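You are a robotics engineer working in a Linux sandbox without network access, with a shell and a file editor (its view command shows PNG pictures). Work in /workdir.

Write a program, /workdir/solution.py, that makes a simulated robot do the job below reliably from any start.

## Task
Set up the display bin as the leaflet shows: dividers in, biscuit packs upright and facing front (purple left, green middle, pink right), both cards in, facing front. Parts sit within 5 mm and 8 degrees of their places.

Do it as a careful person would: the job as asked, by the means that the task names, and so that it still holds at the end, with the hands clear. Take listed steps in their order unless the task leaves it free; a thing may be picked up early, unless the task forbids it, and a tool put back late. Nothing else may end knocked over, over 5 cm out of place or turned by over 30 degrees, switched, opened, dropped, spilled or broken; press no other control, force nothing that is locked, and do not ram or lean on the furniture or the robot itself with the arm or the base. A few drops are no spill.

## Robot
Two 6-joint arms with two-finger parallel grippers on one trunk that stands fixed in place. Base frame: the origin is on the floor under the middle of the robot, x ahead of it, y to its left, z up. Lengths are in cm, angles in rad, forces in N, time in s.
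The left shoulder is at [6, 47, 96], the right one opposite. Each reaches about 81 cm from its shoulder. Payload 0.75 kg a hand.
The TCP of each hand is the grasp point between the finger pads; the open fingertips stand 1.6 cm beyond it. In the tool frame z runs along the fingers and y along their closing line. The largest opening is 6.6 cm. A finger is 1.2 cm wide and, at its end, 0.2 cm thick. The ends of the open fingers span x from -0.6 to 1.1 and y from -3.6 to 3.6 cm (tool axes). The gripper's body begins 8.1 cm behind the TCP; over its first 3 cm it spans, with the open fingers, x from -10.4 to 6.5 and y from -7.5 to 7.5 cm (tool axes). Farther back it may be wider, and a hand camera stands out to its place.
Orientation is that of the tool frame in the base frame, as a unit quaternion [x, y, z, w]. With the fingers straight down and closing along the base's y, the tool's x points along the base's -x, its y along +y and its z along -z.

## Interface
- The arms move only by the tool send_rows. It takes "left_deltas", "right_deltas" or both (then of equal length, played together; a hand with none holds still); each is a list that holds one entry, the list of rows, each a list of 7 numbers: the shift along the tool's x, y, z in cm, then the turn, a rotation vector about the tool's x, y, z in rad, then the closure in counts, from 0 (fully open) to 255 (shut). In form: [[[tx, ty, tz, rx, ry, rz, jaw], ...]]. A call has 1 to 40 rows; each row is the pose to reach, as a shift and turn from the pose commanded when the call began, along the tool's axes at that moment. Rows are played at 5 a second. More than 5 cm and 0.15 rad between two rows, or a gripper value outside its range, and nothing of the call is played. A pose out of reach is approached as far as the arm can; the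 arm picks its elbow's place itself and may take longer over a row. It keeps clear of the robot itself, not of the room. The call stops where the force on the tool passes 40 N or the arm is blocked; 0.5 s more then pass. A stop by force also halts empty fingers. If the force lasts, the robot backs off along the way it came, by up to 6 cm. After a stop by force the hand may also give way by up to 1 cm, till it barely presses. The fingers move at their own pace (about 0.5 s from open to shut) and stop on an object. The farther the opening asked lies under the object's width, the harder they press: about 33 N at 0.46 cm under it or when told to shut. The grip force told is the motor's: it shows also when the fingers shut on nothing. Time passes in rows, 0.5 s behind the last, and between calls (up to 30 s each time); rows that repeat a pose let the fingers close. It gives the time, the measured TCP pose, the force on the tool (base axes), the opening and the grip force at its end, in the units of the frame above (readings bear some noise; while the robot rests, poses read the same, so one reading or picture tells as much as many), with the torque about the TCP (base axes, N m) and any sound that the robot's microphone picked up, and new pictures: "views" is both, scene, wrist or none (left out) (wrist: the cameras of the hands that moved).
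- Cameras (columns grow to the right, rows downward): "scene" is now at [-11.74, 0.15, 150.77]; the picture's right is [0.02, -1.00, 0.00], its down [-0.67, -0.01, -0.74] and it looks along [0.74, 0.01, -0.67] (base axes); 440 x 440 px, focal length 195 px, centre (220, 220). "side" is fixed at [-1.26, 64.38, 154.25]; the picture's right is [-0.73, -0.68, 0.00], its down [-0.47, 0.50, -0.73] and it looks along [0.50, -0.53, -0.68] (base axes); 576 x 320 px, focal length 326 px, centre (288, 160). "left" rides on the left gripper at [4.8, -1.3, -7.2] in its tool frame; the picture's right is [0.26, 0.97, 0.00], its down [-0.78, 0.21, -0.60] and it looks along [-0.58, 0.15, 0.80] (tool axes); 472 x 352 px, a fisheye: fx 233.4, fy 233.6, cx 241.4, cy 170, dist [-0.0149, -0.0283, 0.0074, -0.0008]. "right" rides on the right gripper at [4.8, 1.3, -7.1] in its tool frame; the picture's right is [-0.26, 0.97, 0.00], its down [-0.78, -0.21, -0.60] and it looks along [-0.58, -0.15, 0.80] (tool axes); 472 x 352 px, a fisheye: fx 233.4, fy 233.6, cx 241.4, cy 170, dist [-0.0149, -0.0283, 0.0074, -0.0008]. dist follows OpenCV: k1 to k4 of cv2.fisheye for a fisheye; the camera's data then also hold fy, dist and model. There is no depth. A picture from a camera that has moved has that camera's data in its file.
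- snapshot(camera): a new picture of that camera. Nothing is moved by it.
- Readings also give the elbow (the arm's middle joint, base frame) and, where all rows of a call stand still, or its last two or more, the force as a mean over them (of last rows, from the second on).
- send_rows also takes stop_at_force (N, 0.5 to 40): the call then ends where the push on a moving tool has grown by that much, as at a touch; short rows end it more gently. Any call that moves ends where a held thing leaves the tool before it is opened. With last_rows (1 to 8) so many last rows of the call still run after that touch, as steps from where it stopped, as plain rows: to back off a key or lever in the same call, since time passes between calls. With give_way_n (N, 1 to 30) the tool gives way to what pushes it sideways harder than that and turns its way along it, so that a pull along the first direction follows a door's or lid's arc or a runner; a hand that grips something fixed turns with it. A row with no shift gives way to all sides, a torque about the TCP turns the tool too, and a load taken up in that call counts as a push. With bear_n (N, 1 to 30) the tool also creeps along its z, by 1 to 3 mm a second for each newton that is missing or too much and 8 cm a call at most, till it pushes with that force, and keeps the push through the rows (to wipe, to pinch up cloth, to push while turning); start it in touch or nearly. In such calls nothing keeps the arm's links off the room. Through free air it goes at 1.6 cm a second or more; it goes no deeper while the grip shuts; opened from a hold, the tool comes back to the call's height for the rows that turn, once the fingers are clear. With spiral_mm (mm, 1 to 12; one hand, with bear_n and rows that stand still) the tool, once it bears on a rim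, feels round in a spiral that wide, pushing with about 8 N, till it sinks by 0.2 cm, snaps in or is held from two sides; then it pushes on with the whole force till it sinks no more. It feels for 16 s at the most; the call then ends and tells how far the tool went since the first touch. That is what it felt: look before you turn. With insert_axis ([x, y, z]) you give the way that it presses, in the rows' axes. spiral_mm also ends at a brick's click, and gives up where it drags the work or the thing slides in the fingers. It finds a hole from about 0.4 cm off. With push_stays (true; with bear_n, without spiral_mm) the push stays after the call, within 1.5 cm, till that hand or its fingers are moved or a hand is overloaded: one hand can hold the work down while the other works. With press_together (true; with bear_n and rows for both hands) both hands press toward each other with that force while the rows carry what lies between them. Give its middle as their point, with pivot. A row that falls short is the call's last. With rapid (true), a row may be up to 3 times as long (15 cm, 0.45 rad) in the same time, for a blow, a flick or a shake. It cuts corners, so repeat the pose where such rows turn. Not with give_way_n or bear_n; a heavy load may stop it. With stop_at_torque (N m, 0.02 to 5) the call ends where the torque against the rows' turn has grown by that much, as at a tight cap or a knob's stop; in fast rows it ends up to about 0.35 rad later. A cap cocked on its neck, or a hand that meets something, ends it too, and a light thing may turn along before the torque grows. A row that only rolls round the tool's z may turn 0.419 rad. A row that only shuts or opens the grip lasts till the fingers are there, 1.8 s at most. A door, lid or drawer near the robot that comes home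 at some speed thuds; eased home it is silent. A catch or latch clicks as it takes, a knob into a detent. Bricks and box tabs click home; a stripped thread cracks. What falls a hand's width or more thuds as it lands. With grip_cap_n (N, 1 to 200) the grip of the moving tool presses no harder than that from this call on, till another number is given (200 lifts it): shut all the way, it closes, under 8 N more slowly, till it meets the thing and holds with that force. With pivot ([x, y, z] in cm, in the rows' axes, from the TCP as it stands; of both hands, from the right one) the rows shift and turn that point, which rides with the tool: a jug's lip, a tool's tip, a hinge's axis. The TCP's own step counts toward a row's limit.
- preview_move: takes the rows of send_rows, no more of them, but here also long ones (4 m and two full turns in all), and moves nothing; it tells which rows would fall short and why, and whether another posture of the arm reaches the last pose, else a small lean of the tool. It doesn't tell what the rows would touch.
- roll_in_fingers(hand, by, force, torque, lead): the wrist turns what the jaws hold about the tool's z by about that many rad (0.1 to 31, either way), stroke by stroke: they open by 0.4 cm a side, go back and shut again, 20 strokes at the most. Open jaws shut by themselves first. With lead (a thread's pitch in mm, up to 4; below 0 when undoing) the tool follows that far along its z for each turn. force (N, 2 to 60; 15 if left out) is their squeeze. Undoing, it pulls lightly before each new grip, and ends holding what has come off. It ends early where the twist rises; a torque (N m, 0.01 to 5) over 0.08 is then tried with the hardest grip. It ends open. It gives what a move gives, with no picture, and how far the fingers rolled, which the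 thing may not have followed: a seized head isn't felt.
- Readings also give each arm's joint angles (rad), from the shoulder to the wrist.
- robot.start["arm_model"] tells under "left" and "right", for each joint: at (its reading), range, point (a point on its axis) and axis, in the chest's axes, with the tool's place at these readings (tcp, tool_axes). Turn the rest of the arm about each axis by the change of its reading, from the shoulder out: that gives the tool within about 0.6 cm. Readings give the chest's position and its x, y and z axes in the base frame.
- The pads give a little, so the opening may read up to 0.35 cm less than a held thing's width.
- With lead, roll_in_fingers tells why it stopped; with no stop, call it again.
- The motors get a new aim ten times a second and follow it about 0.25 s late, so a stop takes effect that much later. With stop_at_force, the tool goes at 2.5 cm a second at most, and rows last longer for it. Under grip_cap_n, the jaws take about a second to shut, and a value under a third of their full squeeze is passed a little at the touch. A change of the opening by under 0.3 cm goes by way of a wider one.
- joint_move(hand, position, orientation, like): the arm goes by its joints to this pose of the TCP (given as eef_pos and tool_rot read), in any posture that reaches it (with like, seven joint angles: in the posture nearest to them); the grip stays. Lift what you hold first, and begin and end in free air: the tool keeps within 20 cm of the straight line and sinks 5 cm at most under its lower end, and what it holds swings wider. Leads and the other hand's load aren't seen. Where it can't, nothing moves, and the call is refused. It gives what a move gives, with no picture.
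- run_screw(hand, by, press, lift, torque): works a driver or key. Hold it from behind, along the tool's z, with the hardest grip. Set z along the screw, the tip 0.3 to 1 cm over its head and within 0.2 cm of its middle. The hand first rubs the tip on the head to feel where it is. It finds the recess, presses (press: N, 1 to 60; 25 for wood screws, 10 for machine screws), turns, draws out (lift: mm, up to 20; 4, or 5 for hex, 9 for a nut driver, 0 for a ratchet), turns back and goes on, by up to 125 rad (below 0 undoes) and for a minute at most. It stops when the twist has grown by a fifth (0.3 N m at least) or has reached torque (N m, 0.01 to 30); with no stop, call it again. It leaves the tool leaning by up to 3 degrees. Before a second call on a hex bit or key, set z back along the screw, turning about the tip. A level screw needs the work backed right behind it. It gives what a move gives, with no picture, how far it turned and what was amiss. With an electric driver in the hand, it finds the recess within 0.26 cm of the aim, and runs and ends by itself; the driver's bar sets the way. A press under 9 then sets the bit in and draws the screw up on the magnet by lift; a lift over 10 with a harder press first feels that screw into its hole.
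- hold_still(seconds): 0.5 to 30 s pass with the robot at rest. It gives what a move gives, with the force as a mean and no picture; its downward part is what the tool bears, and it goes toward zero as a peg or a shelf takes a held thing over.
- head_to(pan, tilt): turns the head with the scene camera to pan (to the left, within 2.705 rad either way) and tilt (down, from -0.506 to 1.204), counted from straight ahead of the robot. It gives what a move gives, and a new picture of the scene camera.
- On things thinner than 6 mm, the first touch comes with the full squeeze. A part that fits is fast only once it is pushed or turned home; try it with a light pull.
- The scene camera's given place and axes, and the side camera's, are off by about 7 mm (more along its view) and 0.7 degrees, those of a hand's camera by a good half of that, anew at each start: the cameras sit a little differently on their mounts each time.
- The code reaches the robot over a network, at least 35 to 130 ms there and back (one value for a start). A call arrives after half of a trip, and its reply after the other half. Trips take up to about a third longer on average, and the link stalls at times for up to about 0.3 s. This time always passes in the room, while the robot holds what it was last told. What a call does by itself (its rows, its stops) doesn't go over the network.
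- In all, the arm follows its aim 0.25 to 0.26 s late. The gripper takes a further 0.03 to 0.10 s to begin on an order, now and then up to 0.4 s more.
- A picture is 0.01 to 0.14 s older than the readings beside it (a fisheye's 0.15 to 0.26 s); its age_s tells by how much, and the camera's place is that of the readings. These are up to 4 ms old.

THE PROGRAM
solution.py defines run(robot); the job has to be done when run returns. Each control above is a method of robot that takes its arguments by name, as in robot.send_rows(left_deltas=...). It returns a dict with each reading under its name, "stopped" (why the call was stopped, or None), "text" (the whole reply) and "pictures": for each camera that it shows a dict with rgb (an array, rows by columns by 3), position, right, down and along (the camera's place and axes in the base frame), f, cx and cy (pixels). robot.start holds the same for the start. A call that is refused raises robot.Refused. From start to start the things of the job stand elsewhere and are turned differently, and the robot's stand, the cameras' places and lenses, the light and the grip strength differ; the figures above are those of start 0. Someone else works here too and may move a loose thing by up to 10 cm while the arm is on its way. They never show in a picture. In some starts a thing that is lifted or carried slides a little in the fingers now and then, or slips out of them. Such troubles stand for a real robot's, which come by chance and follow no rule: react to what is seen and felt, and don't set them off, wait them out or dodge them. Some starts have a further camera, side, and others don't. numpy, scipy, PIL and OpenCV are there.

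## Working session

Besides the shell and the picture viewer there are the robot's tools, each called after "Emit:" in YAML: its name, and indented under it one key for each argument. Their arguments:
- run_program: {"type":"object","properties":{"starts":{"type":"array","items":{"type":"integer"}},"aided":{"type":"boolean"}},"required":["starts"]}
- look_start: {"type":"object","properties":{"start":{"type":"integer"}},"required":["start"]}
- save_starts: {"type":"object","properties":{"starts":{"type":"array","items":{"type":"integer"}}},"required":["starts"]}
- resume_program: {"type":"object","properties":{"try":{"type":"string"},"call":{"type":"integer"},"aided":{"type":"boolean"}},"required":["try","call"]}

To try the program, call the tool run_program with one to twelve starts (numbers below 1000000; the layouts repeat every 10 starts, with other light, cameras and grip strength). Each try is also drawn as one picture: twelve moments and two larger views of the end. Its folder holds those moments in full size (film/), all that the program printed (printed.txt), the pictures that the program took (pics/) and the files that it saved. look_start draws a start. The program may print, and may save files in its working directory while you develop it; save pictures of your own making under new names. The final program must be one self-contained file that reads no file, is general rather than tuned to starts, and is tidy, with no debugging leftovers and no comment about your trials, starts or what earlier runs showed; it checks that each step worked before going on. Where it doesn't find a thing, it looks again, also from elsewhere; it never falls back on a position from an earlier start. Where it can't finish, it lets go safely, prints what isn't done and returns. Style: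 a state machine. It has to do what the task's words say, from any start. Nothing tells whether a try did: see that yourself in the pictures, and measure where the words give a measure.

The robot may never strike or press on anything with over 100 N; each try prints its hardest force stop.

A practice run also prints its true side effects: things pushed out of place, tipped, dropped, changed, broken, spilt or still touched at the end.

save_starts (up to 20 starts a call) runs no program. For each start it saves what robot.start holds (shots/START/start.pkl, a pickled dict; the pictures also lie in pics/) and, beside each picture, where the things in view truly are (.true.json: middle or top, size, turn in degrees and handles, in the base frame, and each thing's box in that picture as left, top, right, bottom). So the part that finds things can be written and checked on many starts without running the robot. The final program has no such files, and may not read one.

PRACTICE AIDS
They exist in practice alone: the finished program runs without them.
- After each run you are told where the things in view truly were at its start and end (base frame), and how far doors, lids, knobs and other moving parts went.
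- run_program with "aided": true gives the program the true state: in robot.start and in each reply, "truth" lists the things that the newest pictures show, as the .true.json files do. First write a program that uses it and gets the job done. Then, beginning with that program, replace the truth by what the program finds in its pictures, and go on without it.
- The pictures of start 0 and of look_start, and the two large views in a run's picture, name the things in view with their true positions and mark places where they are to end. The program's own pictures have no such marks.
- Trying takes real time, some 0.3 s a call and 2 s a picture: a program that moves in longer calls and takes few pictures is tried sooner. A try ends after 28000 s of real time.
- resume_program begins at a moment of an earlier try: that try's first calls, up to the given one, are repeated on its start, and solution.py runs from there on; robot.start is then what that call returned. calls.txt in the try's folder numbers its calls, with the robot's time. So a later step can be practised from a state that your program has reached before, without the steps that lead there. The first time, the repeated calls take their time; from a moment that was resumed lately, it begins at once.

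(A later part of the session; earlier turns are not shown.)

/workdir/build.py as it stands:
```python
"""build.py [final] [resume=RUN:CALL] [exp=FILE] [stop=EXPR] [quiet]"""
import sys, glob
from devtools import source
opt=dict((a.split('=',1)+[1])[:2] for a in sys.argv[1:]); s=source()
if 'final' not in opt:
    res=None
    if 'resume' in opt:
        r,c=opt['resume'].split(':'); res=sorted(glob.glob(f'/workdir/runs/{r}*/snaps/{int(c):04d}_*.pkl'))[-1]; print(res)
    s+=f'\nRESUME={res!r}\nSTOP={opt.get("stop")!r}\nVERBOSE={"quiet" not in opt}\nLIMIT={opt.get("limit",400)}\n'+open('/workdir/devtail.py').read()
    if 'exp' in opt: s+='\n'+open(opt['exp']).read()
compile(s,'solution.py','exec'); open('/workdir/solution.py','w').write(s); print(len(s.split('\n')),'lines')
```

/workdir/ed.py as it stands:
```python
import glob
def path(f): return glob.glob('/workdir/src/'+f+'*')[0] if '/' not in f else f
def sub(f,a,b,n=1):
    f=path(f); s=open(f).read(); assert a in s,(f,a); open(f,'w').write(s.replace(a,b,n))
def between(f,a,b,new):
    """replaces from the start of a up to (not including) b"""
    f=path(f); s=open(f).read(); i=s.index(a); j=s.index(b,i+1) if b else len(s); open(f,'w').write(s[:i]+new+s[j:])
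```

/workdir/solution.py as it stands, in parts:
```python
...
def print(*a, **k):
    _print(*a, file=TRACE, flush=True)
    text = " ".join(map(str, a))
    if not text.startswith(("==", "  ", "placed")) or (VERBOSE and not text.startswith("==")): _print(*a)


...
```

```bash
cd /workdir; sed -n '254,$p' src/d_shapes.py; sed -n 1,250p src/f_room.py
```

```text
    length, height, thickness = (2.4, 2.1, None) if kind in FLAVOURS else np.subtract(PLATES[kind][0], [0.3, 0.3, 0])
    x, y = grid(np.linspace(-length, length, 33), np.linspace(-height, height, 29)).T
    points = carry(pose, np.c_[x, y, side * (pillow(x, y) if kind in FLAVOURS else 0 * x + thickness)])
    shows = (sample(view.free, view.pixels(points)) > 0.99) & ~screens.hide(points, view.eye)
    if shows.mean() < 0.3:
        return 0.0
    shading = np.c_[0 * x + 1, x, y, x * x, y * y][shows, :5 if kind in FLAVOURS else 1]
    both = np.c_[paper(kind, side, x, y), sample(view.map("white"), view.pixels(points))][shows]
    drawn, seen = (both - shading @ np.linalg.lstsq(shading, both, rcond=None)[0]).T
    return float(np.mean(drawn * seen) / np.sqrt((drawn.var() + 1e-6) * (seen.var() + 0.002)))


def peaks(score, radius, least):
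    """Indices of the local maxima above a least value, best first."""
    top = (score >= cv2.dilate(score, np.ones((2 * radius + 1,) * 2, np.uint8))) & (score > least)
    found = []
    for index in sorted(map(tuple, np.argwhere(top)), key=lambda index: -score[index]):
        if all(np.abs(np.subtract(index, other)).max() > radius for other in found):
            found.append(index)
    return found


def flavour_at(view, pose):
    """The flavour whose colour the end bands of a pack at this pose have, or None."""
    bands = grid([-3.2, 3.2], np.linspace(-2.3, 2.3, 8), [0.1])
    x, y = np.array([[-2.1, -0.9], [-2.0, -1.6], [-1.6, -2.0], [1.0, 1.6], [2.2, 0.9], [0.7, 1.9]]).T
    blank = view.pixels(carry(pose, np.c_[x, y, np.sign(pose[2, 2]) * pillow(x, y)]))
    free = sample(view.free, blank)
    white = np.median(sample(view.rgb, blank[free >= free.max()]), 0)
    colours = sample(view.rgb, view.pixels(carry(pose, bands))) / white
    chroma = colours - colours.mean(1, keepdims=True)
    for name, colour in FLAVOURS.items():
        tint = unit(np.subtract(colour, np.mean(colour)))
        if np.mean((unit(chroma) @ tint > 0.92) & (chroma @ tint > 0.1)) > 0.35:
            return name
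    return None


def covered(view, pose):
    """The share of a pack at this pose that the platform hides."""
    return PLATFORM.hide(carry(pose, skin(-PACK, PACK, 2.0)), view.eye).mean()


def spot_packs(view, height):
    """Rough poses of what looks like a pack lying with its middle at this height."""
    rgb, known, points = plan_view(view, height + 0.6, TABLE_LOW, TABLE_HIGH, 3)
    image = np.sqrt(rgb.min(2))
    under = PLATFORM.hide(points.reshape(-1, 3), view.eye).reshape(known.shape)
    known = known.astype(np.float32)
    image = np.where(under, cv2.blur(image * known, (21, 21)) / (cv2.blur(known, (21, 21)) + 1e-3), image)
    x, y = np.meshgrid(*[np.arange(-15, 16) / 3] * 2, indexing="ij")
    angles, scores = np.arange(0, 360, 15), []
    for c, s in zip(np.cos(np.radians(angles)), np.sin(np.radians(angles))):
        along, up = c * x + s * y, c * y - s * x
        window = ((np.abs(along) < 4.0) & (np.abs(up) < 3.6)).astype(np.float32)
        window /= window.sum()
        level = cv2.filter2D(image, -1, window)
        contrast = np.sqrt(np.maximum(cv2.filter2D(image * image, -1, window) - level * level, 0) + 0.3)
        open_share = 1 - cv2.filter2D(under.astype(np.float32), -1, window).clip(0, 0.55)
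        weight = (cv2.filter2D(known, -1, window) > 0.85 * open_share) / contrast / np.sqrt(open_share)
        for side in (1, -1):
            pattern = cv2.GaussianBlur(paper("pink", side, along, side * up), (0, 0), 0.9)
            pattern -= (pattern * window).sum()
            scores.append(weight * cv2.filter2D(image, -1, pattern * window / np.sqrt((pattern ** 2 * window).sum())))
    spots = []
    for index in peaks(np.max(scores, 0), 6, 0.56):
        around = np.reshape([score[index] for score in scores], (-1, 2))
        tops = np.argwhere((around >= np.maximum(np.roll(around, 1, 0), np.roll(around, -1, 0))) & (around > 0.5))
        spots += [flat(*points[index][:2], height, angles[i]) @ turn("x", 180 * back)
                  for i, back in sorted(tops, key=lambda top: -around[tuple(top)])[:4]]
    return spots


def spot_rectangles(marks, points, half, border, angles, least):
    """Rough poses, best first, of rectangles that are filled with marks (1) and lie in a border of none (-1)."""
    x, y = np.meshgrid(*[np.arange(-20, 21.0)] * 2, indexing="ij")
    scores = []
    for c, s in zip(np.cos(np.radians(angles)), np.sin(np.radians(angles))):
        outside = np.maximum(np.abs(c * x + s * y) - half[0], np.abs(c * y - s * x) - half[1])
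        pattern = np.select([outside < 0, outside < border], [1.0, -1.3])
        scores.append(cv2.filter2D(marks.astype(np.float32), -1, (pattern / np.abs(pattern).sum()).astype(np.float32)))
    return [flat(*points[index], angles[np.argmax([s[index] for s in scores])]) for index in peaks(np.max(scores, 0), 6, least)]


def tint(kind, rgb):
    """One of the mixes of colours, whatever the brightness."""
    return KINDS[kind](*cv2.split(rgb / (rgb.sum(2, keepdims=True) + 1) + 1e-4))


def spot_bin(view, table):
    """Rough poses of grey patches as large as the bin."""
    rgb, known, points = plan_view(view, table + 2, TABLE_LOW, TABLE_HIGH, 1)
    marks = known * np.where(np.abs(tint("grey", rgb)) < 0.3, 1, -1)
    return spot_rectangles(marks, points - [0, 0, 2], FLOOR, 3.5, np.arange(-42, 43, 6), 0.45)


def spot_patches(view, edge, height):
    """Rough poses of the patches of a colour that are large enough for a plate, largest first."""
    rgb, known, points = plan_view(view, height, TABLE_LOW, TABLE_HIGH, 2)
    colour = tint(edge, rgb)
    marked = known & (colour > np.median(np.r_[0, colour[known]]).clip(0) + 0.35)
    _, labels, stats, _ = cv2.connectedComponentsWithStats(cv2.morphologyEx(marked.astype(np.uint8), cv2.MORPH_OPEN, np.ones((3, 3))))
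    spots = []
    for label in np.argsort(-stats[1:, cv2.CC_STAT_AREA])[:2] + 1:
        patch = points[labels == label]
        if len(patch) > 120:
            x, y = np.linalg.eigh(np.cov(patch[:, :2].T))[1][:, 0]
            spots.append(flat(*patch.mean(0), np.degrees(np.arctan(y / x)) + 90))
    return spots


def spot_rack(view, table):
    return [raised(spot, -5.5) @ turn("z", -90) for spot in spot_patches(view, "yellow", table + 5.5)]


def spot_plate(view, kind, table):
    """Rough poses of what looks like a fallen plate. Glare is white too, so the ticket has to show its edges."""
    half, edge = PLATES[kind]
    if edge != "white":
        return spot_patches(view, edge, table + 1)
    rgb, known, points = plan_view(view, table + 1, TABLE_LOW, TABLE_HIGH, 1)
    white = (np.abs(tint("grey", rgb)) < 0.3) & (rgb.min(2) > 0.6 * np.percentile(rgb.max(2) * known, 90))
    spots = spot_rectangles(known * np.where(white, 1, -0.7), points, half, 1.5, np.arange(0, 180, 12), 0.35)
    return [spot for spot in spots if Fit(plate_shape(kind), [view], spot, ASKEW, (12, 8, 5, 3)).score > 0.7][:3]


# ---------------------------------------------------------------- the room

TABLE = 74.0
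# The arms refuse to reach down this close to the platform.
PLATFORM_FOOT = Solids.box([-60, -80, 0], [19.9, 80, 79])
# The middle of the far side of the table, which the hands keep out of until the leaflet has been found.
BACKDROP = Solids.box([67, -27, 0], [100, 27, 100])
# Joint angles of the left arm; the right arm takes their mirror image.
HOME = (-0.1, -0.25, 2.0, 0.0, 1.25, 0.0)
SURVEY = ((-0.02, 0.45, 1.33, -0.02, 0.66, -2.36), (-0.1, 0.61, 1.02, -0.35, 1.16, -1.65),
          (-0.23, 0.1, 1.94, -0.69, 0.73, -1.63), (-0.67, 0.58, 1.12, -0.54, 1.6, -0.6),
          (-0.36, 0.12, 1.77, -0.02, 1.72, 0.7), (-0.6, 0.33, 1.65, 0.47, 1.6, 1.39),
          (-0.25, 0.68, 0.94, 0.65, 1.33, 2.21), (-0.51, 0.22, 1.73, 0.6, 0.75, 2.25))
# The line of sight, in the tool frame, that runs through the free part of a hand's picture.
SIGHT = unit([-0.25, 0, 1])


def posture(arm, joints):
    return np.multiply(joints, [arm.sign, 1, 1, arm.sign, 1, arm.sign])


def effort(q, start):
    return float(np.linalg.norm((q - start) * [2, 2, 1.5, 0.7, 0.7, 0.5]))


def solids_of(things, without=()):
    return sum((thing.solids for thing in things if thing and thing not in without), Solids())


class Room:
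    """Where everything is, and how the arms get about and look at it."""

    def __init__(self, robot):
        self.robot = robot
        self.arms = self.left, self.right = [Arm(robot, side) for side in ("left", "right")]
        self.left.partner, self.right.partner = self.right, self.left
        self.calibration = Calibration(self.arms, TABLE)
        self.bin = self.rack = self.leaflet = self.brink = self.lead = None
        self.packs, self.stock, self.strays, self.placed = [], {}, [], {}
        self.bin_in_doubt = False
        # Camera places that have not served for the part that is in work.
        self.shunned = []

    @property
    def table(self):
        return self.calibration.table

    @property
    def top(self):
        """The table as a solid."""
        if self.brink is None:
            return Solids.box([0, -150, 0], [200, 150, self.table])
        return Solids.box([-150, 0, -self.table], [150, 200, 0]).at(self.brink)

    @property
    def holder(self):
        return next((arm for arm in self.arms if arm.held), None)

    @property
    def parts(self):
        """All parts that no hand holds."""
        return [*self.packs, *self.stock.values(), *self.strays, *self.placed.values()]

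    @property
    def missing(self):
        """The kinds of the parts that are not accounted for."""
        known = Counter(thing.kind for thing in [*self.parts, self.left.held, self.right.held] if thing)
        return list((Counter(place.kind for place in PLACES) - known).elements())

    def level(self, pose):
        return flat(*pose[:2, 3], self.table, heading(pose))

    def nearer(self, pose):
        return self.left if pose[1, 3] > 0 else self.right

    def clutter(self, without=()):
        """The robot's platform and everything that stands on the table."""
        backdrop = self.leaflet.solids if self.leaflet else BACKDROP
        return PLATFORM + PLATFORM_FOOT + backdrop + solids_of([self.bin, self.rack, *self.parts], without)

    def obstacles(self, arm):
        other = arm.partner
        return self.clutter() + self.top + other.body() + solids_of([other.held])

    def screens(self, arm, without=()):
        """What may stand between the arm's camera and what it looks at."""
        things = [self.rack, *self.stock.values(), *self.strays, *self.placed.values(), self.left.held, self.right.held]
        return PLATFORM + arm.partner.body() + solids_of(things, without)

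    # ------------------------------------------------------------ getting about

    def route(self, arm, q):
        """A list of joint angles that leads to q well clear of everything, or None."""
        obstacles, home = self.obstacles(arm), posture(arm, HOME)
        ends = [(arm.skin(end), obstacles.clearance(arm.skin(end))) for end in (arm.goal, q)]

        def clear(point, margin):
            points = arm.skin(point)
            near = min(room + 0.15 * max(0, np.linalg.norm(points - end, axis=1).max() - 5) for end, room in ends)
            return obstacles.clearance(points) > min(near - 0.3, margin)

        def lifted(end, by):
            return [end - [0, by, 0, 0, 0, 0]] if by else []

        ways = sorted(itertools.product((0, 1), (0, 0.15, 0.4), (0, 0.15, 0.4)), key=sum)
        for margin, (by_home, first, last) in itertools.product((2.2, 0.8), ways):
            stops = [arm.goal, *lifted(arm.goal, first), *[home] * by_home, *lifted(q, last), q]
            path = [point for a, b in zip(stops, stops[1:]) for point in arm.joint_path(b, a)]
            if all(clear(point, margin) for point in path):
                return path
        return None

    def travel(self, arm, q):
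        if q is None:
            raise Trouble(f"the {arm.side} hand cannot reach its goal")
        if arm.lost:
            arm.sync()
        other = arm.partner
        path = self.route(arm, q) if other.body().clearance(arm.skin(q)) > 1.0 else None
        if path is None and not other.held:
            self.park(other)
            path = self.route(arm, q)
        if path is None:
            raise Trouble(f"the {arm.side} hand has no free way")
        if not arm.follow(path):
            raise Trouble(f"the {arm.side} hand was stopped on its way")
        arm.lost = apart(arm.pose, arm.true_pose(q))[0] > 0.6

    def go(self, arm, pose):
        self.travel(arm, arm.joints_for(pose, 0.04))

    def park(self, arm):
        home = posture(arm, HOME)
        if arm.lost:
            arm.sync()
        if effort(arm.goal, home) > 0.01:
            arm.follow(self.route(arm, home) or arm.joint_path(home))

    def viewpoints(self, arm, target, toward, distance, subjects):
        """Joint angles from which the camera looks at a target from about the given side, best first.

        Where subjects are given, as (thing, sigma), the viewpoints are ranked by how well they measure them.
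        """
        eye, found = arm.mount[:3, 3], []
        sight = unit(SIGHT - [0, eye[1] / distance, 0])
        base = np.stack([unit(np.cross([0, 1, 0], sight)), unit(np.cross(sight, np.cross([0, 1, 0], sight))), sight])
        toward = unit(toward)
        across = unit(np.cross([0.01, 0, 1], toward))
        free = cv2.erode(arm.lens.free(arm.mount, WIDEST), np.ones((15, 15)))
        screens = [self.screens(arm, [thing]) for thing, _ in subjects]
        for a, b in grid(*[np.arange(-3, 4) * 0.22] * 2):
            back = unit(toward + a * across + b * np.cross(toward, across))
            down, spot, open_edges = unit(back * back[2] - [0.01, 0, 1]), target + distance * back, []
            for (thing, sigma), solids in zip(subjects, screens):
                edges = thing.shape(carry(inv(thing.pose), spot))
                open_edges.append((thing.pose, sigma, edges[~solids.hide(carry(thing.pose, edges.points), spot)]))
            for roll in np.radians(np.arange(-180, 180, 20)):
                R = rot(back * roll) @ np.stack([down, np.cross(-back, down), -back], 1) @ base
                tool = frame(R, spot - R @ eye)
                if arm.reserve(tool) > 1.0:
                    cost = (1 if subjects else 4) * np.hypot(a, b) + 0.15 * effort(arm.solve(tool), arm.goal)
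                    cost += 1.5 * sum(np.linalg.norm(spot - other) < 6 for other in self.shunned)
                    for pose, sigma, edges in open_edges:
                        uv = arm.lens.project(carry(inv(tool @ arm.mount) @ pose, edges.points))
                        cost -= sharpness(edges[sample(free, uv) > 0.99], carry(inv(pose), spot), sigma)
                    found.append((cost, tool))
        obstacles, hand = self.obstacles(arm), arm.partner.body()
        for _, tool in sorted(found, key=lambda pair: pair[0]):
            q = arm.joints_for(tool)
            if (q is not None and obstacles.clearance(arm.skin(q)) > 2.0
                    and (subjects or not hand.hide(target[None], carry(tool, eye))[0])):
                yield q

    def look(self, arm):
        reply = self.robot.hold_still(seconds=0.5)
        for each in self.arms:
            each.note(reply)
        return View(arm, self.robot.snapshot(camera=arm.side)["pictures"][arm.side])

    def aim_at(self, arm, target, toward, distance, subjects=()):
        """Moves the camera to see a target from about the given side."""
        arm.opening = WIDEST
        for scale in (1, 1.2, 0.8, 1.45):
            for q in itertools.islice(self.viewpoints(arm, np.asarray(target), toward, scale * distance, subjects), 8):
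                if self.route(arm, q):
                    return self.travel(arm, q)
        raise Trouble(f"the {arm.side} camera finds no place to look from")

    def look_at(self, arm, target, toward, distance, subjects=()):
        self.aim_at(arm, target, toward, distance, subjects)
        return self.look(arm)

    def look_down_at(self, arm, pack):
        """Looks closely at the spot where a pack should lie. Returns what was seen."""
        return self.observe(self.look_at(arm, pack.pose[:3, 3], (0.7 if pack.pose[0, 3] < 30 else -0.7, 0.1 * arm.sign, 1), 20))

    def views_of(self, arm, target, sides, distance):
        """Pictures of a target, one after the other, from those of the given sides that the arm can get to."""
        for x, y, z in sides:
            try:
                yield self.look_at(arm, target, (x, y * arm.sign, z), distance)
            except Trouble as trouble:
                print(trouble)

    def tour(self, arm):
        """Pictures that together cover the arm's half of the table."""
        arm.opening = WIDEST
        for joints in SURVEY:
            if self.route(arm, posture(arm, joints)):
                self.travel(arm, posture(arm, joints))
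                yield self.look(arm)

    # ------------------------------------------------------------ reading pictures

    def observe(self, view):
        """Updates what lies on the table, and the calibration, from one picture. Returns what was seen."""
        view.refresh()
        view.shade(PLATFORM)
        sightings = self.sight_packs(view)
        seen = self.calibration.fuse(view, sightings) if sightings else []
        for pack, fit in sightings:
            if pack not in seen and np.linalg.norm(view.eye - fit.pose[:3, 3]) < 36:
                pack.pose = Fit(pack.shape, [view], fit.pose, ASKEW, (4, 3, 2.5)).pose
                seen.append(pack)
        for pack in list(self.packs):
            if pack in seen:
                pack.credit = min(pack.credit + 1, 2)
            elif self.should_show(view, pack) or pack.credit == 0:
                pack.credit -= 1
                if pack.credit <= 0:
                    self.forget(pack)
        fit = self.sight_bin(view)
        if fit:
            self.bin = self.bin or Thing("bin", fit.pose)
            seen += self.calibration.fuse(view, [(self.bin, fit)])
        self.follow_bin()
        return seen

    def forget(self, pack):
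        self.calibration.release(pack)
        if pack in self.packs:
            self.packs.remove(pack)
            self.lead = pack.pose if pack.credit >= 0 else self.lead

    def should_show(self, view, pack):
        corners = carry(pack.lying, grid([-4.5, 0, 4.5], [-3.5, 0, 3.5], [0.5]))
        line = view.eye - pack.pose[:3, 3]
        screens = self.screens(view.arm) + solids_of([self.bin, self.cover(pack)])
        return (np.linalg.norm(line) < 36 and unit(line)[2] > 0.6 and sample(view.free, view.pixels(corners)).min() > 0.99
                and not screens.hide(corners, view.eye).any())
```

```bash
cd /workdir; sed -n '251,$p' src/f_room.py; cat devtail.py devtools.py
```

```text
    def cover(self, pack):
        """Another pack that lies on this one, or None."""
        return next((other for other in self.packs
                     if other.pose[2, 3] > pack.pose[2, 3] + 0.3 and apart(other.pose, pack.pose)[0] < 6.5), None)

    def fit_pack(self, view, guess):
        """The flavour and the fit of the pack that lies about where it is guessed, level or askew."""
        distance, (cm, degrees) = np.linalg.norm(view.eye - guess[:3, 3]), self.calibration.doubt(view)
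        off = cm + distance * np.radians(degrees) * 0.7
        for sigma in [spread([1 + off, 1 + off, off], [degrees + 1, degrees + 1, 8])] + [ASKEW] * (int(distance) < 36):
            fit = Fit(print_shape, [view], guess, sigma, (np.clip(150 / distance, 4, 9), 4, 3))
            alike = likeness(view, "pink", fit.pose)
            if alike < 0.2:
                break
            flavour = fit.score > 0.6 and fit.count > 15 and alike > 0.4 and flavour_at(view, fit.pose)
            if flavour:
                fit = Fit(SHAPES[flavour], [view], fit.pose, sigma, (3, 2.5))
                expected = any(pack.kind == flavour and apart(pack.pose, fit.pose)[0] < 1.5 for pack in self.packs)
                if fit.score > 0.72 and fit.count >= (27 if expected else 35) * (1 - covered(view, fit.pose)):
                    return flavour, fit
        return None, None

    def guess_packs(self, view, sightings):
        """Poses, away from the sightings so far, at which packs may lie.

        A spot that gives no sighting is sought at all turns if it has the colour of a missing pack or is partly under the platform.
        """
        taken, held = solids_of([self.bin, self.rack]), solids_of([self.left.held, self.right.held])

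        def unexplained(guess):
            return all(apart(guess, fit.pose)[0] >= 3 for _, fit in sightings)

        guesses = [guess for guess in [pack.pose for pack in self.packs] + spot_packs(view, self.table + 1.03)
                   if unit(view.eye - guess[:3, 3])[2] >= 0.45 and taken.clearance(guess[None, :3, 3]) >= 0
                   and not (taken + held).hide(guess[None, :3, 3], view.eye)[0]]
        yield from filter(unexplained, guesses)
        kinds = {*self.missing, *(pack.kind for pack in self.packs if pack.pose[0, 3] < 22)} & set(FLAVOURS)
        spots = {(*guess[:3, 3], kind) for guess in filter(unexplained, guesses) for kind in kinds
                 if (guess[0, 3] < 22 and 0.15 < covered(view, guess) < 0.7)
                 or (np.linalg.norm(view.eye - guess[:3, 3]) < 36 and flavour_at(view, guess) == kind)}
        for (*spot, kind), (roll, yaw) in itertools.product(sorted(spots)[:4], grid((0, 180), range(0, 360, 45))):
            if unexplained(shift(*spot)):
                yield from filter(unexplained, seek(SHAPES[kind], [view], flat(*spot, yaw) @ turn("x", roll), slides(2.1, 0.3, 22), 0.25)[:1])

    def sight_packs(self, view):
        sightings = []
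        for guess in self.guess_packs(view, sightings):
            flavour, fit = self.fit_pack(view, guess)
            if flavour and all(apart(fit.pose, other.pose)[0] > 2 for _, other in sightings):
                near = [pack for pack in self.packs if pack.kind == flavour and apart(pack.pose, fit.pose)[0] < 5
                        and all(pack is not thing for thing, _ in sightings)]
                if not near:
                    near = [Thing(flavour, fit.pose)]
                    self.packs += near
                sightings.append((min(near, key=lambda pack: apart(pack.pose, fit.pose)[0]), fit))
        return sightings

    def sight_bin(self, view):
        """Fits the bin's own edges. An empty bin that has been moved is sought; others have to be where they are thought."""
        known = self.placed or self.bin in self.calibration.marks
        guesses = [self.bin.pose] if known or (self.bin and not self.bin_in_doubt) else spot_bin(view, self.table)[:1]
        if not guesses or np.linalg.norm(guesses[0][:3, 3] - view.eye) > 40:
            return None
        cm, degrees = self.calibration.doubt(view)
        sigma = spread([1.0, 1.0, cm + 0.2], [degrees + 0.2, degrees + 0.2, 4])
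        screens, reaches = [self.screens(view.arm)], (6, 4, 3, 2.5) if self.placed else (10, 7, 5, 3, 2.5)
        fit = Fit(bin_shape, [view], guesses[0], sigma, reaches, screens)
        if not self.placed and (not known or fit.count > 90):
            # The ribs look alike, so a fit may be off by one of them.
            fits = [Fit(bin_shape, [view], guesses[0] @ flat(x * PITCH, y, 0, angle), sigma, reaches, screens)
                    for x, y, angle in grid([-1, -0.5, 0, 0.5, 1], [-1.2, 0, 1.2], [-3, 3])]
            fit = max([fit, *fits], key=lambda each: 2 * each.hits - each.count + (25 if known and each is fit else 0))
        if known and fit.count > 90 and fit.score < 0.3:
            self.bin_in_doubt = True
        least = 40 if self.placed else 60 if known else 110
        return fit if fit.score > 0.6 and fit.hits > least else None

    def sight_display(self, view, cm):
        """Fits the bin together with the plates in it, up to so many cm from where it is thought. Returns its pose or None."""
        plates = {place: thing for place, thing in self.placed.items() if place.kind in PLATES}
        members, screens = [(place.kind, place.seat) for place in plates], self.screens(view.arm, plates.values())
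        starts = [self.bin.pose]
        if cm and members:
            starts += list(seek(group_shape(members), [view], self.bin.pose, slides(cm, 0.8, min(3 * cm, 20)), 0.4, screens))
        shape, sigma = group_shape([("bin", np.eye(4)), *members]), spread([1.5, 1.5, 0.15], [0.4, 0.4, 6])
        fit = max((Fit(shape, [view], start, sigma, (9, 6, 5, 5), [screens]) for start in starts), key=lambda fit: fit.hits)
        print("  display %.2f/%d" % (fit.score, fit.count), (to_six(inv(self.bin.pose) @ fit.pose) * [10, 10, 10, 57, 57, 57]).round(1))
        return self.level(fit.pose) if fit.score > 0.45 and fit.hits > 40 else None

    def move_bin(self, pose):
        self.calibration.release(self.bin)
        self.bin.pose = self.level(pose)
        self.follow_bin()

    def move_rack(self, pose):
        self.rack.pose = self.level(pose)
        for index, plate in self.stock.items():
            plate.pose = self.rack.pose @ groove(index)

    def follow_bin(self):
        for place, thing in self.placed.items():
            thing.pose = self.bin.pose @ place.seat

    def sight_rack(self, views, cm):
        """Fits the rack, and then each plate that is still in it, to pictures. Returns whether it showed."""
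        left = list(self.stock if self.rack else range(len(STOCK)))
        shape = group_shape([("rack", np.eye(4))] + [(STOCK[index], groove(index)) for index in left])
        guesses = [self.rack.pose] if self.rack else [guess for view in views for guess in spot_rack(view, self.table)]
        sigma = spread([2, 2, 0.2], [0.7, 0.7, 10])
        fits = [Fit(shape, views, start, sigma, (10, 7, 5, 4, 4))
                for guess in guesses[:2] for start in seek(shape, views, guess, slides(cm, 1.0, 24), 0.8)]
        fit = max(fits, key=lambda fit: fit.hits, default=None)
        if fit is None or fit.score < 0.37 or fit.hits < 30:
            return False
        self.rack = self.rack or Thing("rack", fit.pose)
        self.stock = {index: Thing(STOCK[index], fit.pose) for index in left}
        self.move_rack(fit.pose)
        fit = self.refit(self.rack, views, spread([0.5, 0.5, 0.1], [0.3, 0.3, 3]), (7, 5, 3))
        print("  rack %.2f/%d" % (fit.score, fit.count), (to_six(inv(self.rack.pose) @ fit.pose) * [10, 10, 10, 57, 57, 57]).round(1))
        if fit.score > 0.6 and fit.hits > 30:
            self.move_rack(fit.pose)
        for index in self.stock:
            self.sight_plate(index, views)
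        return True

    def sight_plate(self, index, views):
        """Finds how a plate leans in its groove. Returns whether it showed."""
        plate, sigma = self.stock[index], spread([0.7, 0.07, 0.12], [2, 1, 0.7])
        fit = self.refit(plate, views, sigma, (8, 5, 4, 3), [self.rack.pose @ groove(index, *place) for place in grid([-0.6, 0.6], [-6, 0, 6])])
        print("  plate", index, "%.2f/%d" % (fit.score, fit.count), (to_six(inv(self.rack.pose @ groove(index)) @ fit.pose) * [10, 10, 10, 57, 57, 57]).round(1))
        if fit.score > 0.45:
            plate.pose = fit.pose
        return fit.score > 0.45

    def fit_stray(self, kind, views, guess):
        """The best fit of a plate that lies, leans or stands about where it is guessed."""
        shape, eye = plate_shape(kind), views[0].eye
        spot = next((spot for spot in spot_plate(views[0], kind, self.table) if apart(spot, guess)[0] < 10), guess)
        line, starts = spot[:3, 3] - eye, []
        for yaw, (pitch, roll) in itertools.product((0, 45, 90, 135), ((0, 0), (0, 45), (0, -45), (0, 90), (28, 0), (-28, 0))):
            slant = turn("z", heading(spot) + yaw) @ turn("y", pitch) @ turn("x", roll)
            height = self.table + np.abs(slant[2, :3]) @ PLATES[kind][0] + 0.7
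            starts.append(shift(*eye + line * (height - eye[2]) / line[2]) @ slant)
        for moves, width in ((scatter(2.2, [18, 10, 16]), 1.4), (scatter(0.9, [9, 4, 6]), 0.7)):
            starts = [seek(shape, views, start, moves, width)[0] for start in starts]
        return max((Fit(shape, views, start, ASKEW, (10, 7, 5, 3, 2.5)) for start in [guess, *starts]), key=lambda fit: fit.hits)

    def blank_lookalikes(self, view, kind):
        alike = [thing for thing in self.parts if thing.kind == kind]
        for thing in alike + [self.bin] * (kind == "ticket"):
            view.blank(carry(thing.pose, thing.skin))

    def spot_strays(self, view, kind):
        """Rough poses of what looks like a fallen plate."""
        self.blank_lookalikes(view, kind)
        behind = solids_of([self.leaflet])
        return [spot for spot in spot_plate(view, kind, self.table)
                if PLATFORM_FOOT.clearance(spot[None, :3, 3]) > 0 and not behind.hide(spot[None, :3, 3], view.eye)[0]]

    def find_stray(self, kind, guess):
        """Looks closely for a fallen plate, and adds it to what is known. Returns whether it showed."""
        arm, views = self.nearer(guess), []
        for view in self.views_of(arm, guess[:3, 3], ((-0.6, 0.55, 1), (-0.3, -0.6, 1), (-1, 0, 0.8)), 27):
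            self.observe(view)
            self.blank_lookalikes(view, kind)
            views.append(view)
            fit = self.fit_stray(kind, views, guess) if len(views) > 1 else None
            if fit: print("  stray %.2f/%d" % (fit.score, fit.count), fit.pose[:3, 3], "%.0f" % heading(fit.pose), fit.pose[2, :3], fit.sigma.round(2))
            if fit and fit.score > 0.62 and fit.hits > 50:
                break
        else:
            return False
        plate = Thing(kind, fit.pose)
        if carry(plate.pose, plate.skin)[:, 2].max() < self.table + 1.3:
            start = raised(self.level(fit.pose), plate.rest)
            plate.pose = Fit(plate_shape(kind), views, start, spread([1, 1, 0.01], [0.05, 0.05, 5]), (6, 4, 3)).pose
        plate.way_round_known = kind not in CARDS
        for view in views:
            self.read_card(plate, view)
        self.strays.append(plate)
        return True

    def read_card(self, card, view):
        """Finds from its print which way round a card is, if that is not known; its back is plain."""
        if card.way_round_known:
            return
        ways = [card.pose @ way for way in WAYS_ROUND]
        alike = [likeness(view, card.kind, way, self.screens(view.arm, [card])) for way in ways]
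        print("  alike", np.round(alike, 2))
        if max(alike) > 0.4:
            card.pose, card.way_round_known = ways[np.argmax(alike)], True
        elif carry(inv(card.pose), view.eye)[2] > 0:
            card.pose = ways[-1]

    def find_brink(self, arm):
        """Looks for the table's edge on an arm's side."""
        guess = flat(45, 60 * arm.sign, self.table, 90 + 90 * arm.sign)
        views = list(self.views_of(arm, guess[:3, 3], ((-0.5, -0.5, 1), (-0.2, -0.2, 1)), 30))
        start = seek(SHAPES["brink"], views, guess, slides(14, 1.0, 6), 0.8)[0]
        fit = Fit(SHAPES["brink"], views, start, spread([0.1, 2, 0.01], [0.05, 0.05, 4]), (10, 7, 5, 3))
        print("  brink %.2f/%d" % (fit.score, fit.count), fit.pose[:3, 3], heading(fit.pose))
        if fit.score < 0.5:
            raise Trouble("the table's edge does not show")
        self.brink = self.level(fit.pose)

    def sight_leaflet(self, views):
        """Seeks the leaflet behind the bin."""
        start = seek(SHAPES["leaflet"], views, flat(self.bin.pose[0, 3] + 20, self.bin.pose[1, 3], self.table, 0), slides(7, 1.0, 0), 0.8)
        fit = Fit(SHAPES["leaflet"], views, start[0], spread([2, 2, 0.2], [0.3, 0.3, 4]), (10, 7, 5, 4))
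        print("  leaflet %.2f/%d" % (fit.score, fit.count), fit.pose[:3, 3], heading(fit.pose))
        if fit.score > 0.4:
            self.leaflet = Thing("leaflet", self.level(fit.pose))

    def refit(self, thing, views, sigma, reaches, starts=()):
        """The best fit of a thing, from where it is thought to be or from the given poses."""
        ribs = RIBS.at(self.bin.pose) if self.bin else Solids()
        screens = [self.screens(view.arm, [thing]) + ribs for view in views]
        fits = [Fit(thing.shape, views, start, sigma, reaches, screens) for start in list(starts) or [thing.pose]]
        return max(fits, key=lambda fit: fit.hits)



# ================================================================ development wrapper
import io, os, pickle, sys, time, traceback, types
np.set_printoptions(precision=2, suppress=True, linewidth=190)
LOG = {"calls": [], "views": [], "fits": [], "notes": [], "base": 0, "parent": None}


_print, TRACE = print, open("trace.txt", "w")


def print(*a, **k):
    _print(*a, file=TRACE, flush=True)
    text = " ".join(map(str, a))
    if not text.startswith(("==", "  ", "placed")) or (VERBOSE and not text.startswith("==")): _print(*a)


class Recorder:
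    def __init__(self, robot):
        self._r, self.start, self.Refused, self.count, self.time = robot, robot.start, robot.Refused, 0, 0

    def __getattr__(self, name):
        def call(**kw):
            self.count += 1
            try:
                reply = getattr(self._r, name)(**kw)
            except self.Refused as e:
                print("REFUSED", self.count, name, e)
                raise
            self.last = reply
            self.time = reply.get("time", self.time)
            LOG["calls"].append((self.count, name, kw, {k: v for k, v in reply.items() if k != "pictures"}))
            extra = [l for l in reply.get("text", "").split("\n") if any(w in l for w in ("sound", "reach", "heard", "thud", "click"))]
            if reply.get("stopped") or extra:
                print("  [call %d]" % self.count, reply.get("stopped"), extra)
            return reply
        return call


class _P(pickle.Pickler):
    def persistent_id(self, o):
        if isinstance(o, Recorder): return "robot"
        if isinstance(o, type) and globals().get(o.__name__) is o and o.__module__ == Job.__module__: return o.__name__
        if isinstance(o, View): return "none"
        if isinstance(o, Place): return PLACES.index(o)


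def _load(path, robot):
    class U(pickle.Unpickler):
        def persistent_load(self, p): return robot if p == "robot" else None if p == "none" else PLACES[p] if isinstance(p, int) else globals()[p]
    count, job = U(open(path, "rb")).load()
    keep, globals()["Room"] = Room, lambda r: job.room
    for k, v in vars(Job(robot)).items(): vars(job).setdefault(k, v)
    globals()["Room"] = keep
    vars(job.room).setdefault("bin_in_doubt", False); vars(job.room).setdefault("strays", []); vars(job.room).setdefault("brink", None); vars(job.room).setdefault("shunned", [])
    for t in [*job.room.parts, job.room.bin, job.room.rack, job.room.leaflet, job.room.left.held, job.room.right.held]:
        if t and not hasattr(t, "way_round_known"): t.way_round_known, t.rest = True, Thing(t.kind, None).rest
    job.room.left.partner, job.room.right.partner = job.room.right, job.room.left; vars(job.work).setdefault("trim", 0.0)
    if "pack" in vars(job): job.part = vars(job).pop("pack")
    job.troubles, job.rounds, job.calibrated = Counter(), Counter(), True
    return count, job


def snap(job):
    os.makedirs("snaps", exist_ok=True)
    R = job.room.robot
    with open("snaps/%04d_%s.pkl" % (R.count, job.state), "wb") as f: _P(f).dump((R.count, job))


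_vi, _fi = View.__init__, Fit.__init__


def _view(self, arm, picture):
    _vi(self, arm, picture)
    self.number = arm.robot.count if isinstance(arm.robot, Recorder) else -1
    LOG["views"].append(dict(n=self.number, side=arm.side, q=arm.q, width=arm.width, mount=arm.mount, error=arm.error, pose=self.pose,
                             sum=int(np.asarray(picture["rgb"], np.int64).sum()), pic={k: v for k, v in picture.items() if k != "rgb"}))


def _fit(self, shape, views, guess, sigma, reaches=(8, 5, 3, 2.5), screens=(), own=False):
    _fi(self, shape, views, guess, sigma, reaches, screens, own)
    name = next((k for k, v in SHAPES.items() if v is shape), "group")
    for v, sc in itertools.zip_longest(views, screens):
        if not own:
            uv = v.pixels(carry(self.pose, self.sight(shape, v, 2, sc, own)[0])).astype(np.float16) if self.score > 0.3 else None
            LOG["fits"].append(dict(n=getattr(v, "number", -1), kind=name, guess=guess, pose=self.pose, camera=v.pose, score=self.score,
                                    count=self.count, hits=self.hits, sigma=self.sigma, uv=uv))


_send = Arm.send


def _logged(self, aims, **options):
    before = self.q
    done = _send(self, aims, **options)
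    LOG["notes"].append((self.robot.count, self.side, sys._getframe(1).f_code.co_name, before, self.goal, self.way, self.q, self.solve(self.aim), self.held and self.held.kind))
    return done


def report(job):
    room = job.room
    print("  table %.2f" % room.table, "offsets", [np.degrees(a.error[:6] * ERROR_SIZES[:6]).round(1) for a in room.arms])
    for t in (room.bin, room.rack):
        if t: print("  ", t.kind, t.pose[:2, 3], "%.1f" % heading(t.pose))
    print("  ", len(room.packs), "packs:", "; ".join("%s %.1f %.1f %.0f c%d" % (p.kind[:2], *p.pose[:2, 3], heading(p.pose), p.credit) for p in room.packs))


def run(robot):
    View.__init__, Fit.__init__, Arm.send = _view, _fit, _logged
    R = Recorder(robot)
    t0 = time.time()
    job = None
    try:
        if RESUME:
            R.count, job = _load(RESUME, R)
            LOG["base"], LOG["parent"] = R.count, RESUME
        else:
            LOG["start"] = {k: v for k, v in robot.start.items() if k != "pictures"}
            job = Job(R)
        if "experiment" in globals():
            experiment(job)
        else:
            while job.state and not (STOP and eval(STOP)) and R.count - LOG["base"] < LIMIT:
                snap(job)
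                print("==", R.count, job.state, "t=%.0f" % R.time)
                job.step()
    except Exception:
        print("".join(traceback.format_exc().splitlines(True)[-7:]))
    if job:
        snap(job)
        report(job)
    print("calls", R.count, "pictures", len(LOG["views"]), "robot time", R.time, "real %.0f" % (time.time() - t0), "cpu %.0f" % time.process_time())
    pickle.dump(LOG, open("log.pkl", "wb"))
"""development helpers: loading the sources, recording, snapshots, drawing"""
import glob, pickle, os, sys, json, types, numpy as np, cv2
np.set_printoptions(precision=2,suppress=True,linewidth=170)
NS={}
def source(): return ''.join(open(f).read() for f in sorted(glob.glob('/workdir/src/*.py')))
def load_src(g):
    for f in sorted(glob.glob('/workdir/src/*.py')): exec(compile(open(f).read(),f,'exec'),g)
    NS['g']=g
def truth(s):
    seen={}
    for c in ['scene','side','left','right']:
        try: d=json.load(open(f'/workdir/shots/{s%10}/pics/000_{c}.true.json'))
        except Exception: continue
        for t in d['things']: seen[(t['name'],tuple(t['centre']))]=t
    return list(seen.values())
def paint(view,items,s=1.5,gam=.8):
    """items: (shape, pose[, colour])"""
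    g=NS['g']; im=cv2.resize((255*(np.clip(view.rgb-6,0,255)/255.)**gam).astype(np.uint8),None,fx=s,fy=s,interpolation=cv2.INTER_CUBIC)
    for it in items:
        e=it[0](g['carry'](g['inv'](it[1]),view.pose[:3,3]),view).at(it[1])
        if not len(e.points): continue
        uv=view.pixels(e.points); fr=g['sample'](view.free,uv)>.99
        for a,f in zip(uv,fr):
            if f: cv2.circle(im,tuple(((a+.5)*s*16-8).astype(int)),14,it[2] if len(it)>2 else (0,255,255),-1,cv2.LINE_AA,4)
    return im
```

```bash
cd /workdir; cat > /tmp/e2.py <<'E'
from ed import *
s=open('/workdir/build.py').read()
s=s.replace("if 'final' not in opt:","import re\nif 'final' in opt:\n    s=re.sub(r'(?m)^\\s*(if fit: )?print\\(\"(  |placed|push from).*\\n','',s)\nelse:")
s=s.replace("(?m)^\\s*","(?m)^ +")
open('/workdir/build.py','w').write(s)
E
python /tmp/e2.py; cat build.py | sed -n 4,8p; python build.py final; cat > lint.py <<'E'
import ast,re,collections,sys
s=open('/workdir/solution.py').read(); t=ast.parse(s)
loads=collections.Counter(); attrs=collections.Counter()
for n in ast.walk(t):
    if isinstance(n,ast.Name) and isinstance(n.ctx,ast.Load): loads[n.id]+=1
    if isinstance(n,ast.Attribute) and isinstance(n.ctx,ast.Load): attrs[n.attr]+=1
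    if isinstance(n,ast.Constant) and isinstance(n.value,str): attrs[n.value]+=1
for n in t.body:
    if isinstance(n,(ast.FunctionDef,ast.ClassDef)) and not loads[n.name]: print('unused',n.name)
    if isinstance(n,ast.Assign):
        for x in ast.walk(n):
            if isinstance(x,ast.Name) and isinstance(x.ctx,ast.Store) and not loads[x.id]: print('unused',x.id)
    if isinstance(n,ast.ClassDef):
        for m in n.body:
            if isinstance(m,ast.FunctionDef) and not attrs[m.name] and not m.name.startswith('__'): print('unused method',n.name,m.name)
for n in ast.walk(t):
    if isinstance(n,ast.Attribute) and isinstance(n.ctx,ast.Store) and not attrs[n.attr]: print('unused attr',n.attr,n.lineno)
    if isinstance(n,ast.FunctionDef):
        used={x.id for x in ast.walk(n) if isinstance(x,ast.Name) and isinstance(x.ctx,ast.Load)}
        for x in ast.walk(n):
            if isinstance(x,ast.Name) and isinstance(x.ctx,ast.Store) and x.id not in used and x.id!='_': print('unused local',n.name,x.id)
        for a in n.args.args:
            if a.arg not in used and a.arg not in('self','view'): print('unused arg',n.name,a.arg)
        if any(isinstance(x,ast.Return) and x.value is not None for x in ast.walk(n)):
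            calls=[x for x in ast.walk(t) if isinstance(x,ast.Call) and getattr(x.func,'attr',getattr(x.func,'id',None))==n.name]
            bare=[x for x in ast.walk(t) if isinstance(x,ast.Expr) and x.value in calls]
            if calls and len(calls)==len(bare): print('result never used',n.name)
L=s.split('\n'); W=int(sys.argv[1]) if len(sys.argv)>1 else 130
print('lines over',[(w,sum(len(l)>w for l in L)) for w in (100,110,120,125,130,140)])
for i,l in enumerate(L):
    if 'print(' in l and 'pack_print' not in l: print(i+1,l.strip())
E
python lint.py; grep -n "\.sigma" src/*.py | cut -c1-80
```

```text
opt=dict((a.split('=',1)+[1])[:2] for a in sys.argv[1:]); s=source()
import re
if 'final' in opt:
    s=re.sub(r'(?m)^ +(if fit: )?print\("(  |placed|push from).*\n','',s)
else:
2748 lines
unused _
unused run
result never used settle
result never used grip
result never used aim_at
result never used sight_plate
result never used find_stray
result never used pull_bin
result never used put_down
result never used hand_over
result never used let_go
result never used insert
unused attr sigma 604
lines over [(100, 277), (110, 149), (120, 57), (125, 36), (130, 17), (140, 4)]
1422 print(trouble)
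2361 print(f"{self.task}, {self.state}: {trouble}")
2542 print(f"{self.task}: no such part is to be seen")
2747 print("Not done: " + ", ".join(job.undone) if job.undone else "The display bin is set up.")
src/c_vision.py:199:        self.sigma = np.sqrt(np.diag(np.linalg.inv(self.info
src/f_room.py:419:            if fit: print("  stray %.2f/%d" % (fit.score, fit.
```

```bash
cd /workdir; awk 'length>120 {print FILENAME":"FNR": "$0}' src/*.py | grep -v 'print("  \|print("placed\|print("push' | sed 's/^src\///; s/_[a-z]*\.py//'
```

```text
b:169:             self.note(self.robot.joint_move(hand=self.side, position=aim[:3, 3].tolist(), orientation=quaternion.tolist()))
c:181:             sights = [self.sight(shape, view, reach, solids, own) for view, solids in itertools.zip_longest(views, screens)]
c:208:         return edges.points[seen], np.tile(camera[:3, 3], (seen.sum(), 1)), planes[seen] @ camera[:3, :3].T, weights[seen]
d:15: PATCHES = {("pack", 1): [(-2.82, 2.82, -2.75, 2.75, 1), (-2.45, 0.13, 1.55, 2.27, 0.25), (-2.35, 1.35, 0.45, 1.27, 0.7)],
d:60:     normals = unit(np.c_[pillow(x - 0.1, y) - pillow(x + 0.1, y), pillow(x, y - 0.1) - pillow(x, y + 0.1), 0 * x + 0.2 * side])
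d:203:           "leaflet": Solids.box([-0.7, -LEAFLET - 1, 0], [25, LEAFLET + 1, 32], [(np.cross(LEAFLET_UP, [0, 1, 0]), [-0.7, 0, 0])])}
d:335:     return [flat(*points[index], angles[np.argmax([s[index] for s in scores])]) for index in peaks(np.max(scores, 0), 6, least)]
d:355:     _, labels, stats, _ = cv2.connectedComponentsWithStats(cv2.morphologyEx(marked.astype(np.uint8), cv2.MORPH_OPEN, np.ones((3, 3))))
e:95:         return np.array([np.r_[(P - poses[0])[:3, 3], rotvec(P[:3, :3] @ poses[0][:3, :3].T)] for P in poses[1:]]).T / 0.01
f:195:         return self.observe(self.look_at(arm, pack.pose[:3, 3], (0.7 if pack.pose[0, 3] < 30 else -0.7, 0.1 * arm.sign, 1), 20))
f:249:         return (np.linalg.norm(line) < 36 and unit(line)[2] > 0.6 and sample(view.free, view.pixels(corners)).min() > 0.99
f:277:         A spot that gives no sighting is sought at all turns if it has the colour of a missing pack or is partly under the platform.
f:294:                 yield from filter(unexplained, seek(SHAPES[kind], [view], flat(*spot, yaw) @ turn("x", roll), slides(2.1, 0.3, 22), 0.25)[:1])
f:310:         """Fits the bin's own edges. An empty bin that has been moved is sought; others have to be where they are thought."""
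f:330:         """Fits the bin together with the plates in it, up to so many cm from where it is thought. Returns its pose or None."""
f:335:             starts += list(seek(group_shape(members), [view], self.bin.pose, slides(cm, 0.8, min(3 * cm, 20)), 0.4, screens))
f:337:         fit = max((Fit(shape, [view], start, sigma, (9, 6, 5, 5), [screens]) for start in starts), key=lambda fit: fit.hits)
f:380:         fit = self.refit(plate, views, sigma, (8, 5, 4, 3), [self.rack.pose @ groove(index, *place) for place in grid([-0.6, 0.6], [-6, 0, 6])])
f:391:         for yaw, (pitch, roll) in itertools.product((0, 45, 90, 135), ((0, 0), (0, 45), (0, -45), (0, 90), (28, 0), (-28, 0))):
f:397:         return max((Fit(shape, views, start, ASKEW, (10, 7, 5, 3, 2.5)) for start in [guess, *starts]), key=lambda fit: fit.hits)
f:459:         start = seek(SHAPES["leaflet"], views, flat(self.bin.pose[0, 3] + 20, self.bin.pose[1, 3], self.table, 0), slides(7, 1.0, 0), 0.8)
g:43: SQUARE_GRIPS = [side_grip(sign, tilt, offset) for tilt, offset in ((10, 0.5), (0, 0), (20, 1.5), (30, 2), (40, 2.3), (48, 2.9))
g:45: SHIFTING_GRIPS = SQUARE_GRIPS + [side_grip(sign, 48, 2.9, askew=askew) for askew in (5, -5, 10, -10) for sign in (1, -1)]
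g:47: EDGE_GRIPS = [side_grip(sign, tilt, offset, 0.3) for offset in (0, 2, 4.5, 7) for tilt in (5, 20, 35, 45) for sign in (1, -1)]
g:54:         return [top_grip(sign, tilt, along, 1.0) for sign in (arm.sign, -arm.sign) for tilt in (33, 24, 12) for along in (0.3, 1.0)]
g:94:     return min(reach, clutter.clearance(carry(pose, HAND_SKIN)) - 0.5, 2 * clutter.clearance(carry(pose, fingers(opening))) + 0.4)
g:230:             fit = max(fit, room.refit(thing, views, sigma, reaches[1:], starts), key=lambda each: each.hits * (1.3 if each is fit else 1))
g:271:                 for pose in sorted(poses, key=lambda pose: -min(reserve(giver, pose @ held), reserve(taker, pose @ grip)))[:20]:
g:272:                     mine, theirs = giver.joints_for(pose @ held), [taker.joints_for(pose @ grip @ shift(z=cm)) for cm in (0, -6)]
g:273:                     if all(q is not None and mine is not None and clear(giver, mine, taker, q) and clear(taker, q, giver, mine)
g:323:         pack.pose = pack.lying @ pivot @ turn("z", -np.degrees(np.arctan(grip[0, 1] / grip[1, 1]))) @ inv(pivot) @ pack.flip
g:343:             if min(leeway(arm, spot @ grip, WIDEST, clutter), handiest(picker, spot, passing_grips(picker), clutter)[0]) > 0.4:
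g:365:         spot = max(spots, key=lambda spot: min(arm.reserve(spot), clutter.clearance(carry(spot @ thing.grasp, thing.skin))))
g:381:         """Gives a lying part the push that lowers its cost most, and finds it again. Returns whether there was such a push."""
g:428:         """Sets one finger down beside a lying plate and edges the plate over, so that the other finger clears it too."""
g:518:         stops = [away, away @ dip @ shift(z=-back), close @ dip @ shift(z=-back / 3), close @ shift(0, -depth, -back / 3)]
g:567:             starts = seek(thing.shape, [view], raised(thing.pose, 1.5), slides(2.0, 0.4, 30), 0.25, room.screens(view.arm, [thing]))
h:37:         return next((place for place in PLACES if place not in self.room.placed and place.name not in self.undone), None)
h:43:         tasks += ["putting the bin back"] * (self.bin_home is not None) + ["putting the rack back"] * (self.rack_home is not None)
h:51:         return pose if self.bin_loaded or (room.holder and room.holder.held.kind in PLATES) else flat(x, pose[1, 3], room.table, heading(pose))
h:78:         return min(0.5, max(self.reach(arm, place, grip) for arm in self.room.arms for grip in setting_grips(place.kind, arm)) - 0.3)
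h:94:         place = self.place if kind == self.place.kind else [place for place in PLACES if place.kind == kind][STOCK[:index].count(kind)]
h:100:         return lambda pose: max(1.0 - min(1.0, max(arm.reserve(pose @ shift(TIPPING) @ groove(index, lean=TIPPED) @ grip) for grip in grips))
h:106:         A card has to stick out over the table's edge with one end, slanting toward the robot, so that it can be pinched.
h:112:             overlap, far = -clutter.clearance(carry(raised(pose, 1 - part.rest), rim)), np.linalg.norm(pose[:2, 3] - arm.shoulder[:2])
h:115:                 return (abs(inward - 0.33 * length) + 0.8 * length * askew ** 2 + 0.5 * max(0, abs(pose[0, 3] - 45.5) - 1.5)
h:118:             return 2 * max(0, overlap) + 2 * outward + 0.1 * far * (part.kind in PLATES) - handiest(arm, pose, grips, clutter)[0]
h:137:             return {"putting the bin back": "return_bin", "putting the rack back": "return_rack", "parking": "finish"}[task]
h:164:             for x, y, side in ((-3, 3, (-0.7, 0.2, 1)), (0, 6, (0.1, 0.8, 1)), (0, 0, (-0.4, 0.4, 1))) if room.bin else ():
h:178:         """Looks for missing parts: plates at the rack, and then anything around the last lead and over the whole table."""
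h:189:                 yield from room.views_of(room.nearer(room.rack.pose), room.rack.pose[:3, 3], ((-1, 0, 1), (-0.5, 0.6, 1)), 30)
h:210:         self.part, self.picker = next((pack for pack in self.room.packs if pack.pose[2, 3] > self.room.table + 1.4), None), None
h:243:         arm, (spare, grip) = max(((arm, handiest(arm, plate.lying, grips, clutter)) for arm in room.arms), key=lambda pair: pair[1][0])
h:321:         if part.kind in PLATES and not (self.cramped or self.bin_loaded) and room.bin.solids.clearance(carry(part.pose, part.skin)) < 8:
h:337:         """Passes the held part to the other hand: with a grip that can set it in, or with one that leads to such a grip.
h:347:                 holding = sorted(holding_grips(thing.kind), key=lambda grip: not any(hands_apart(thing.kind, grip, each) for each in own))
h:385:         path, poses = plan_push(arm, room.rack.pose, box_faces(RACK, RACK[2], 1.2), 8.0, 1.0, cost, room.clutter([room.rack]))
```

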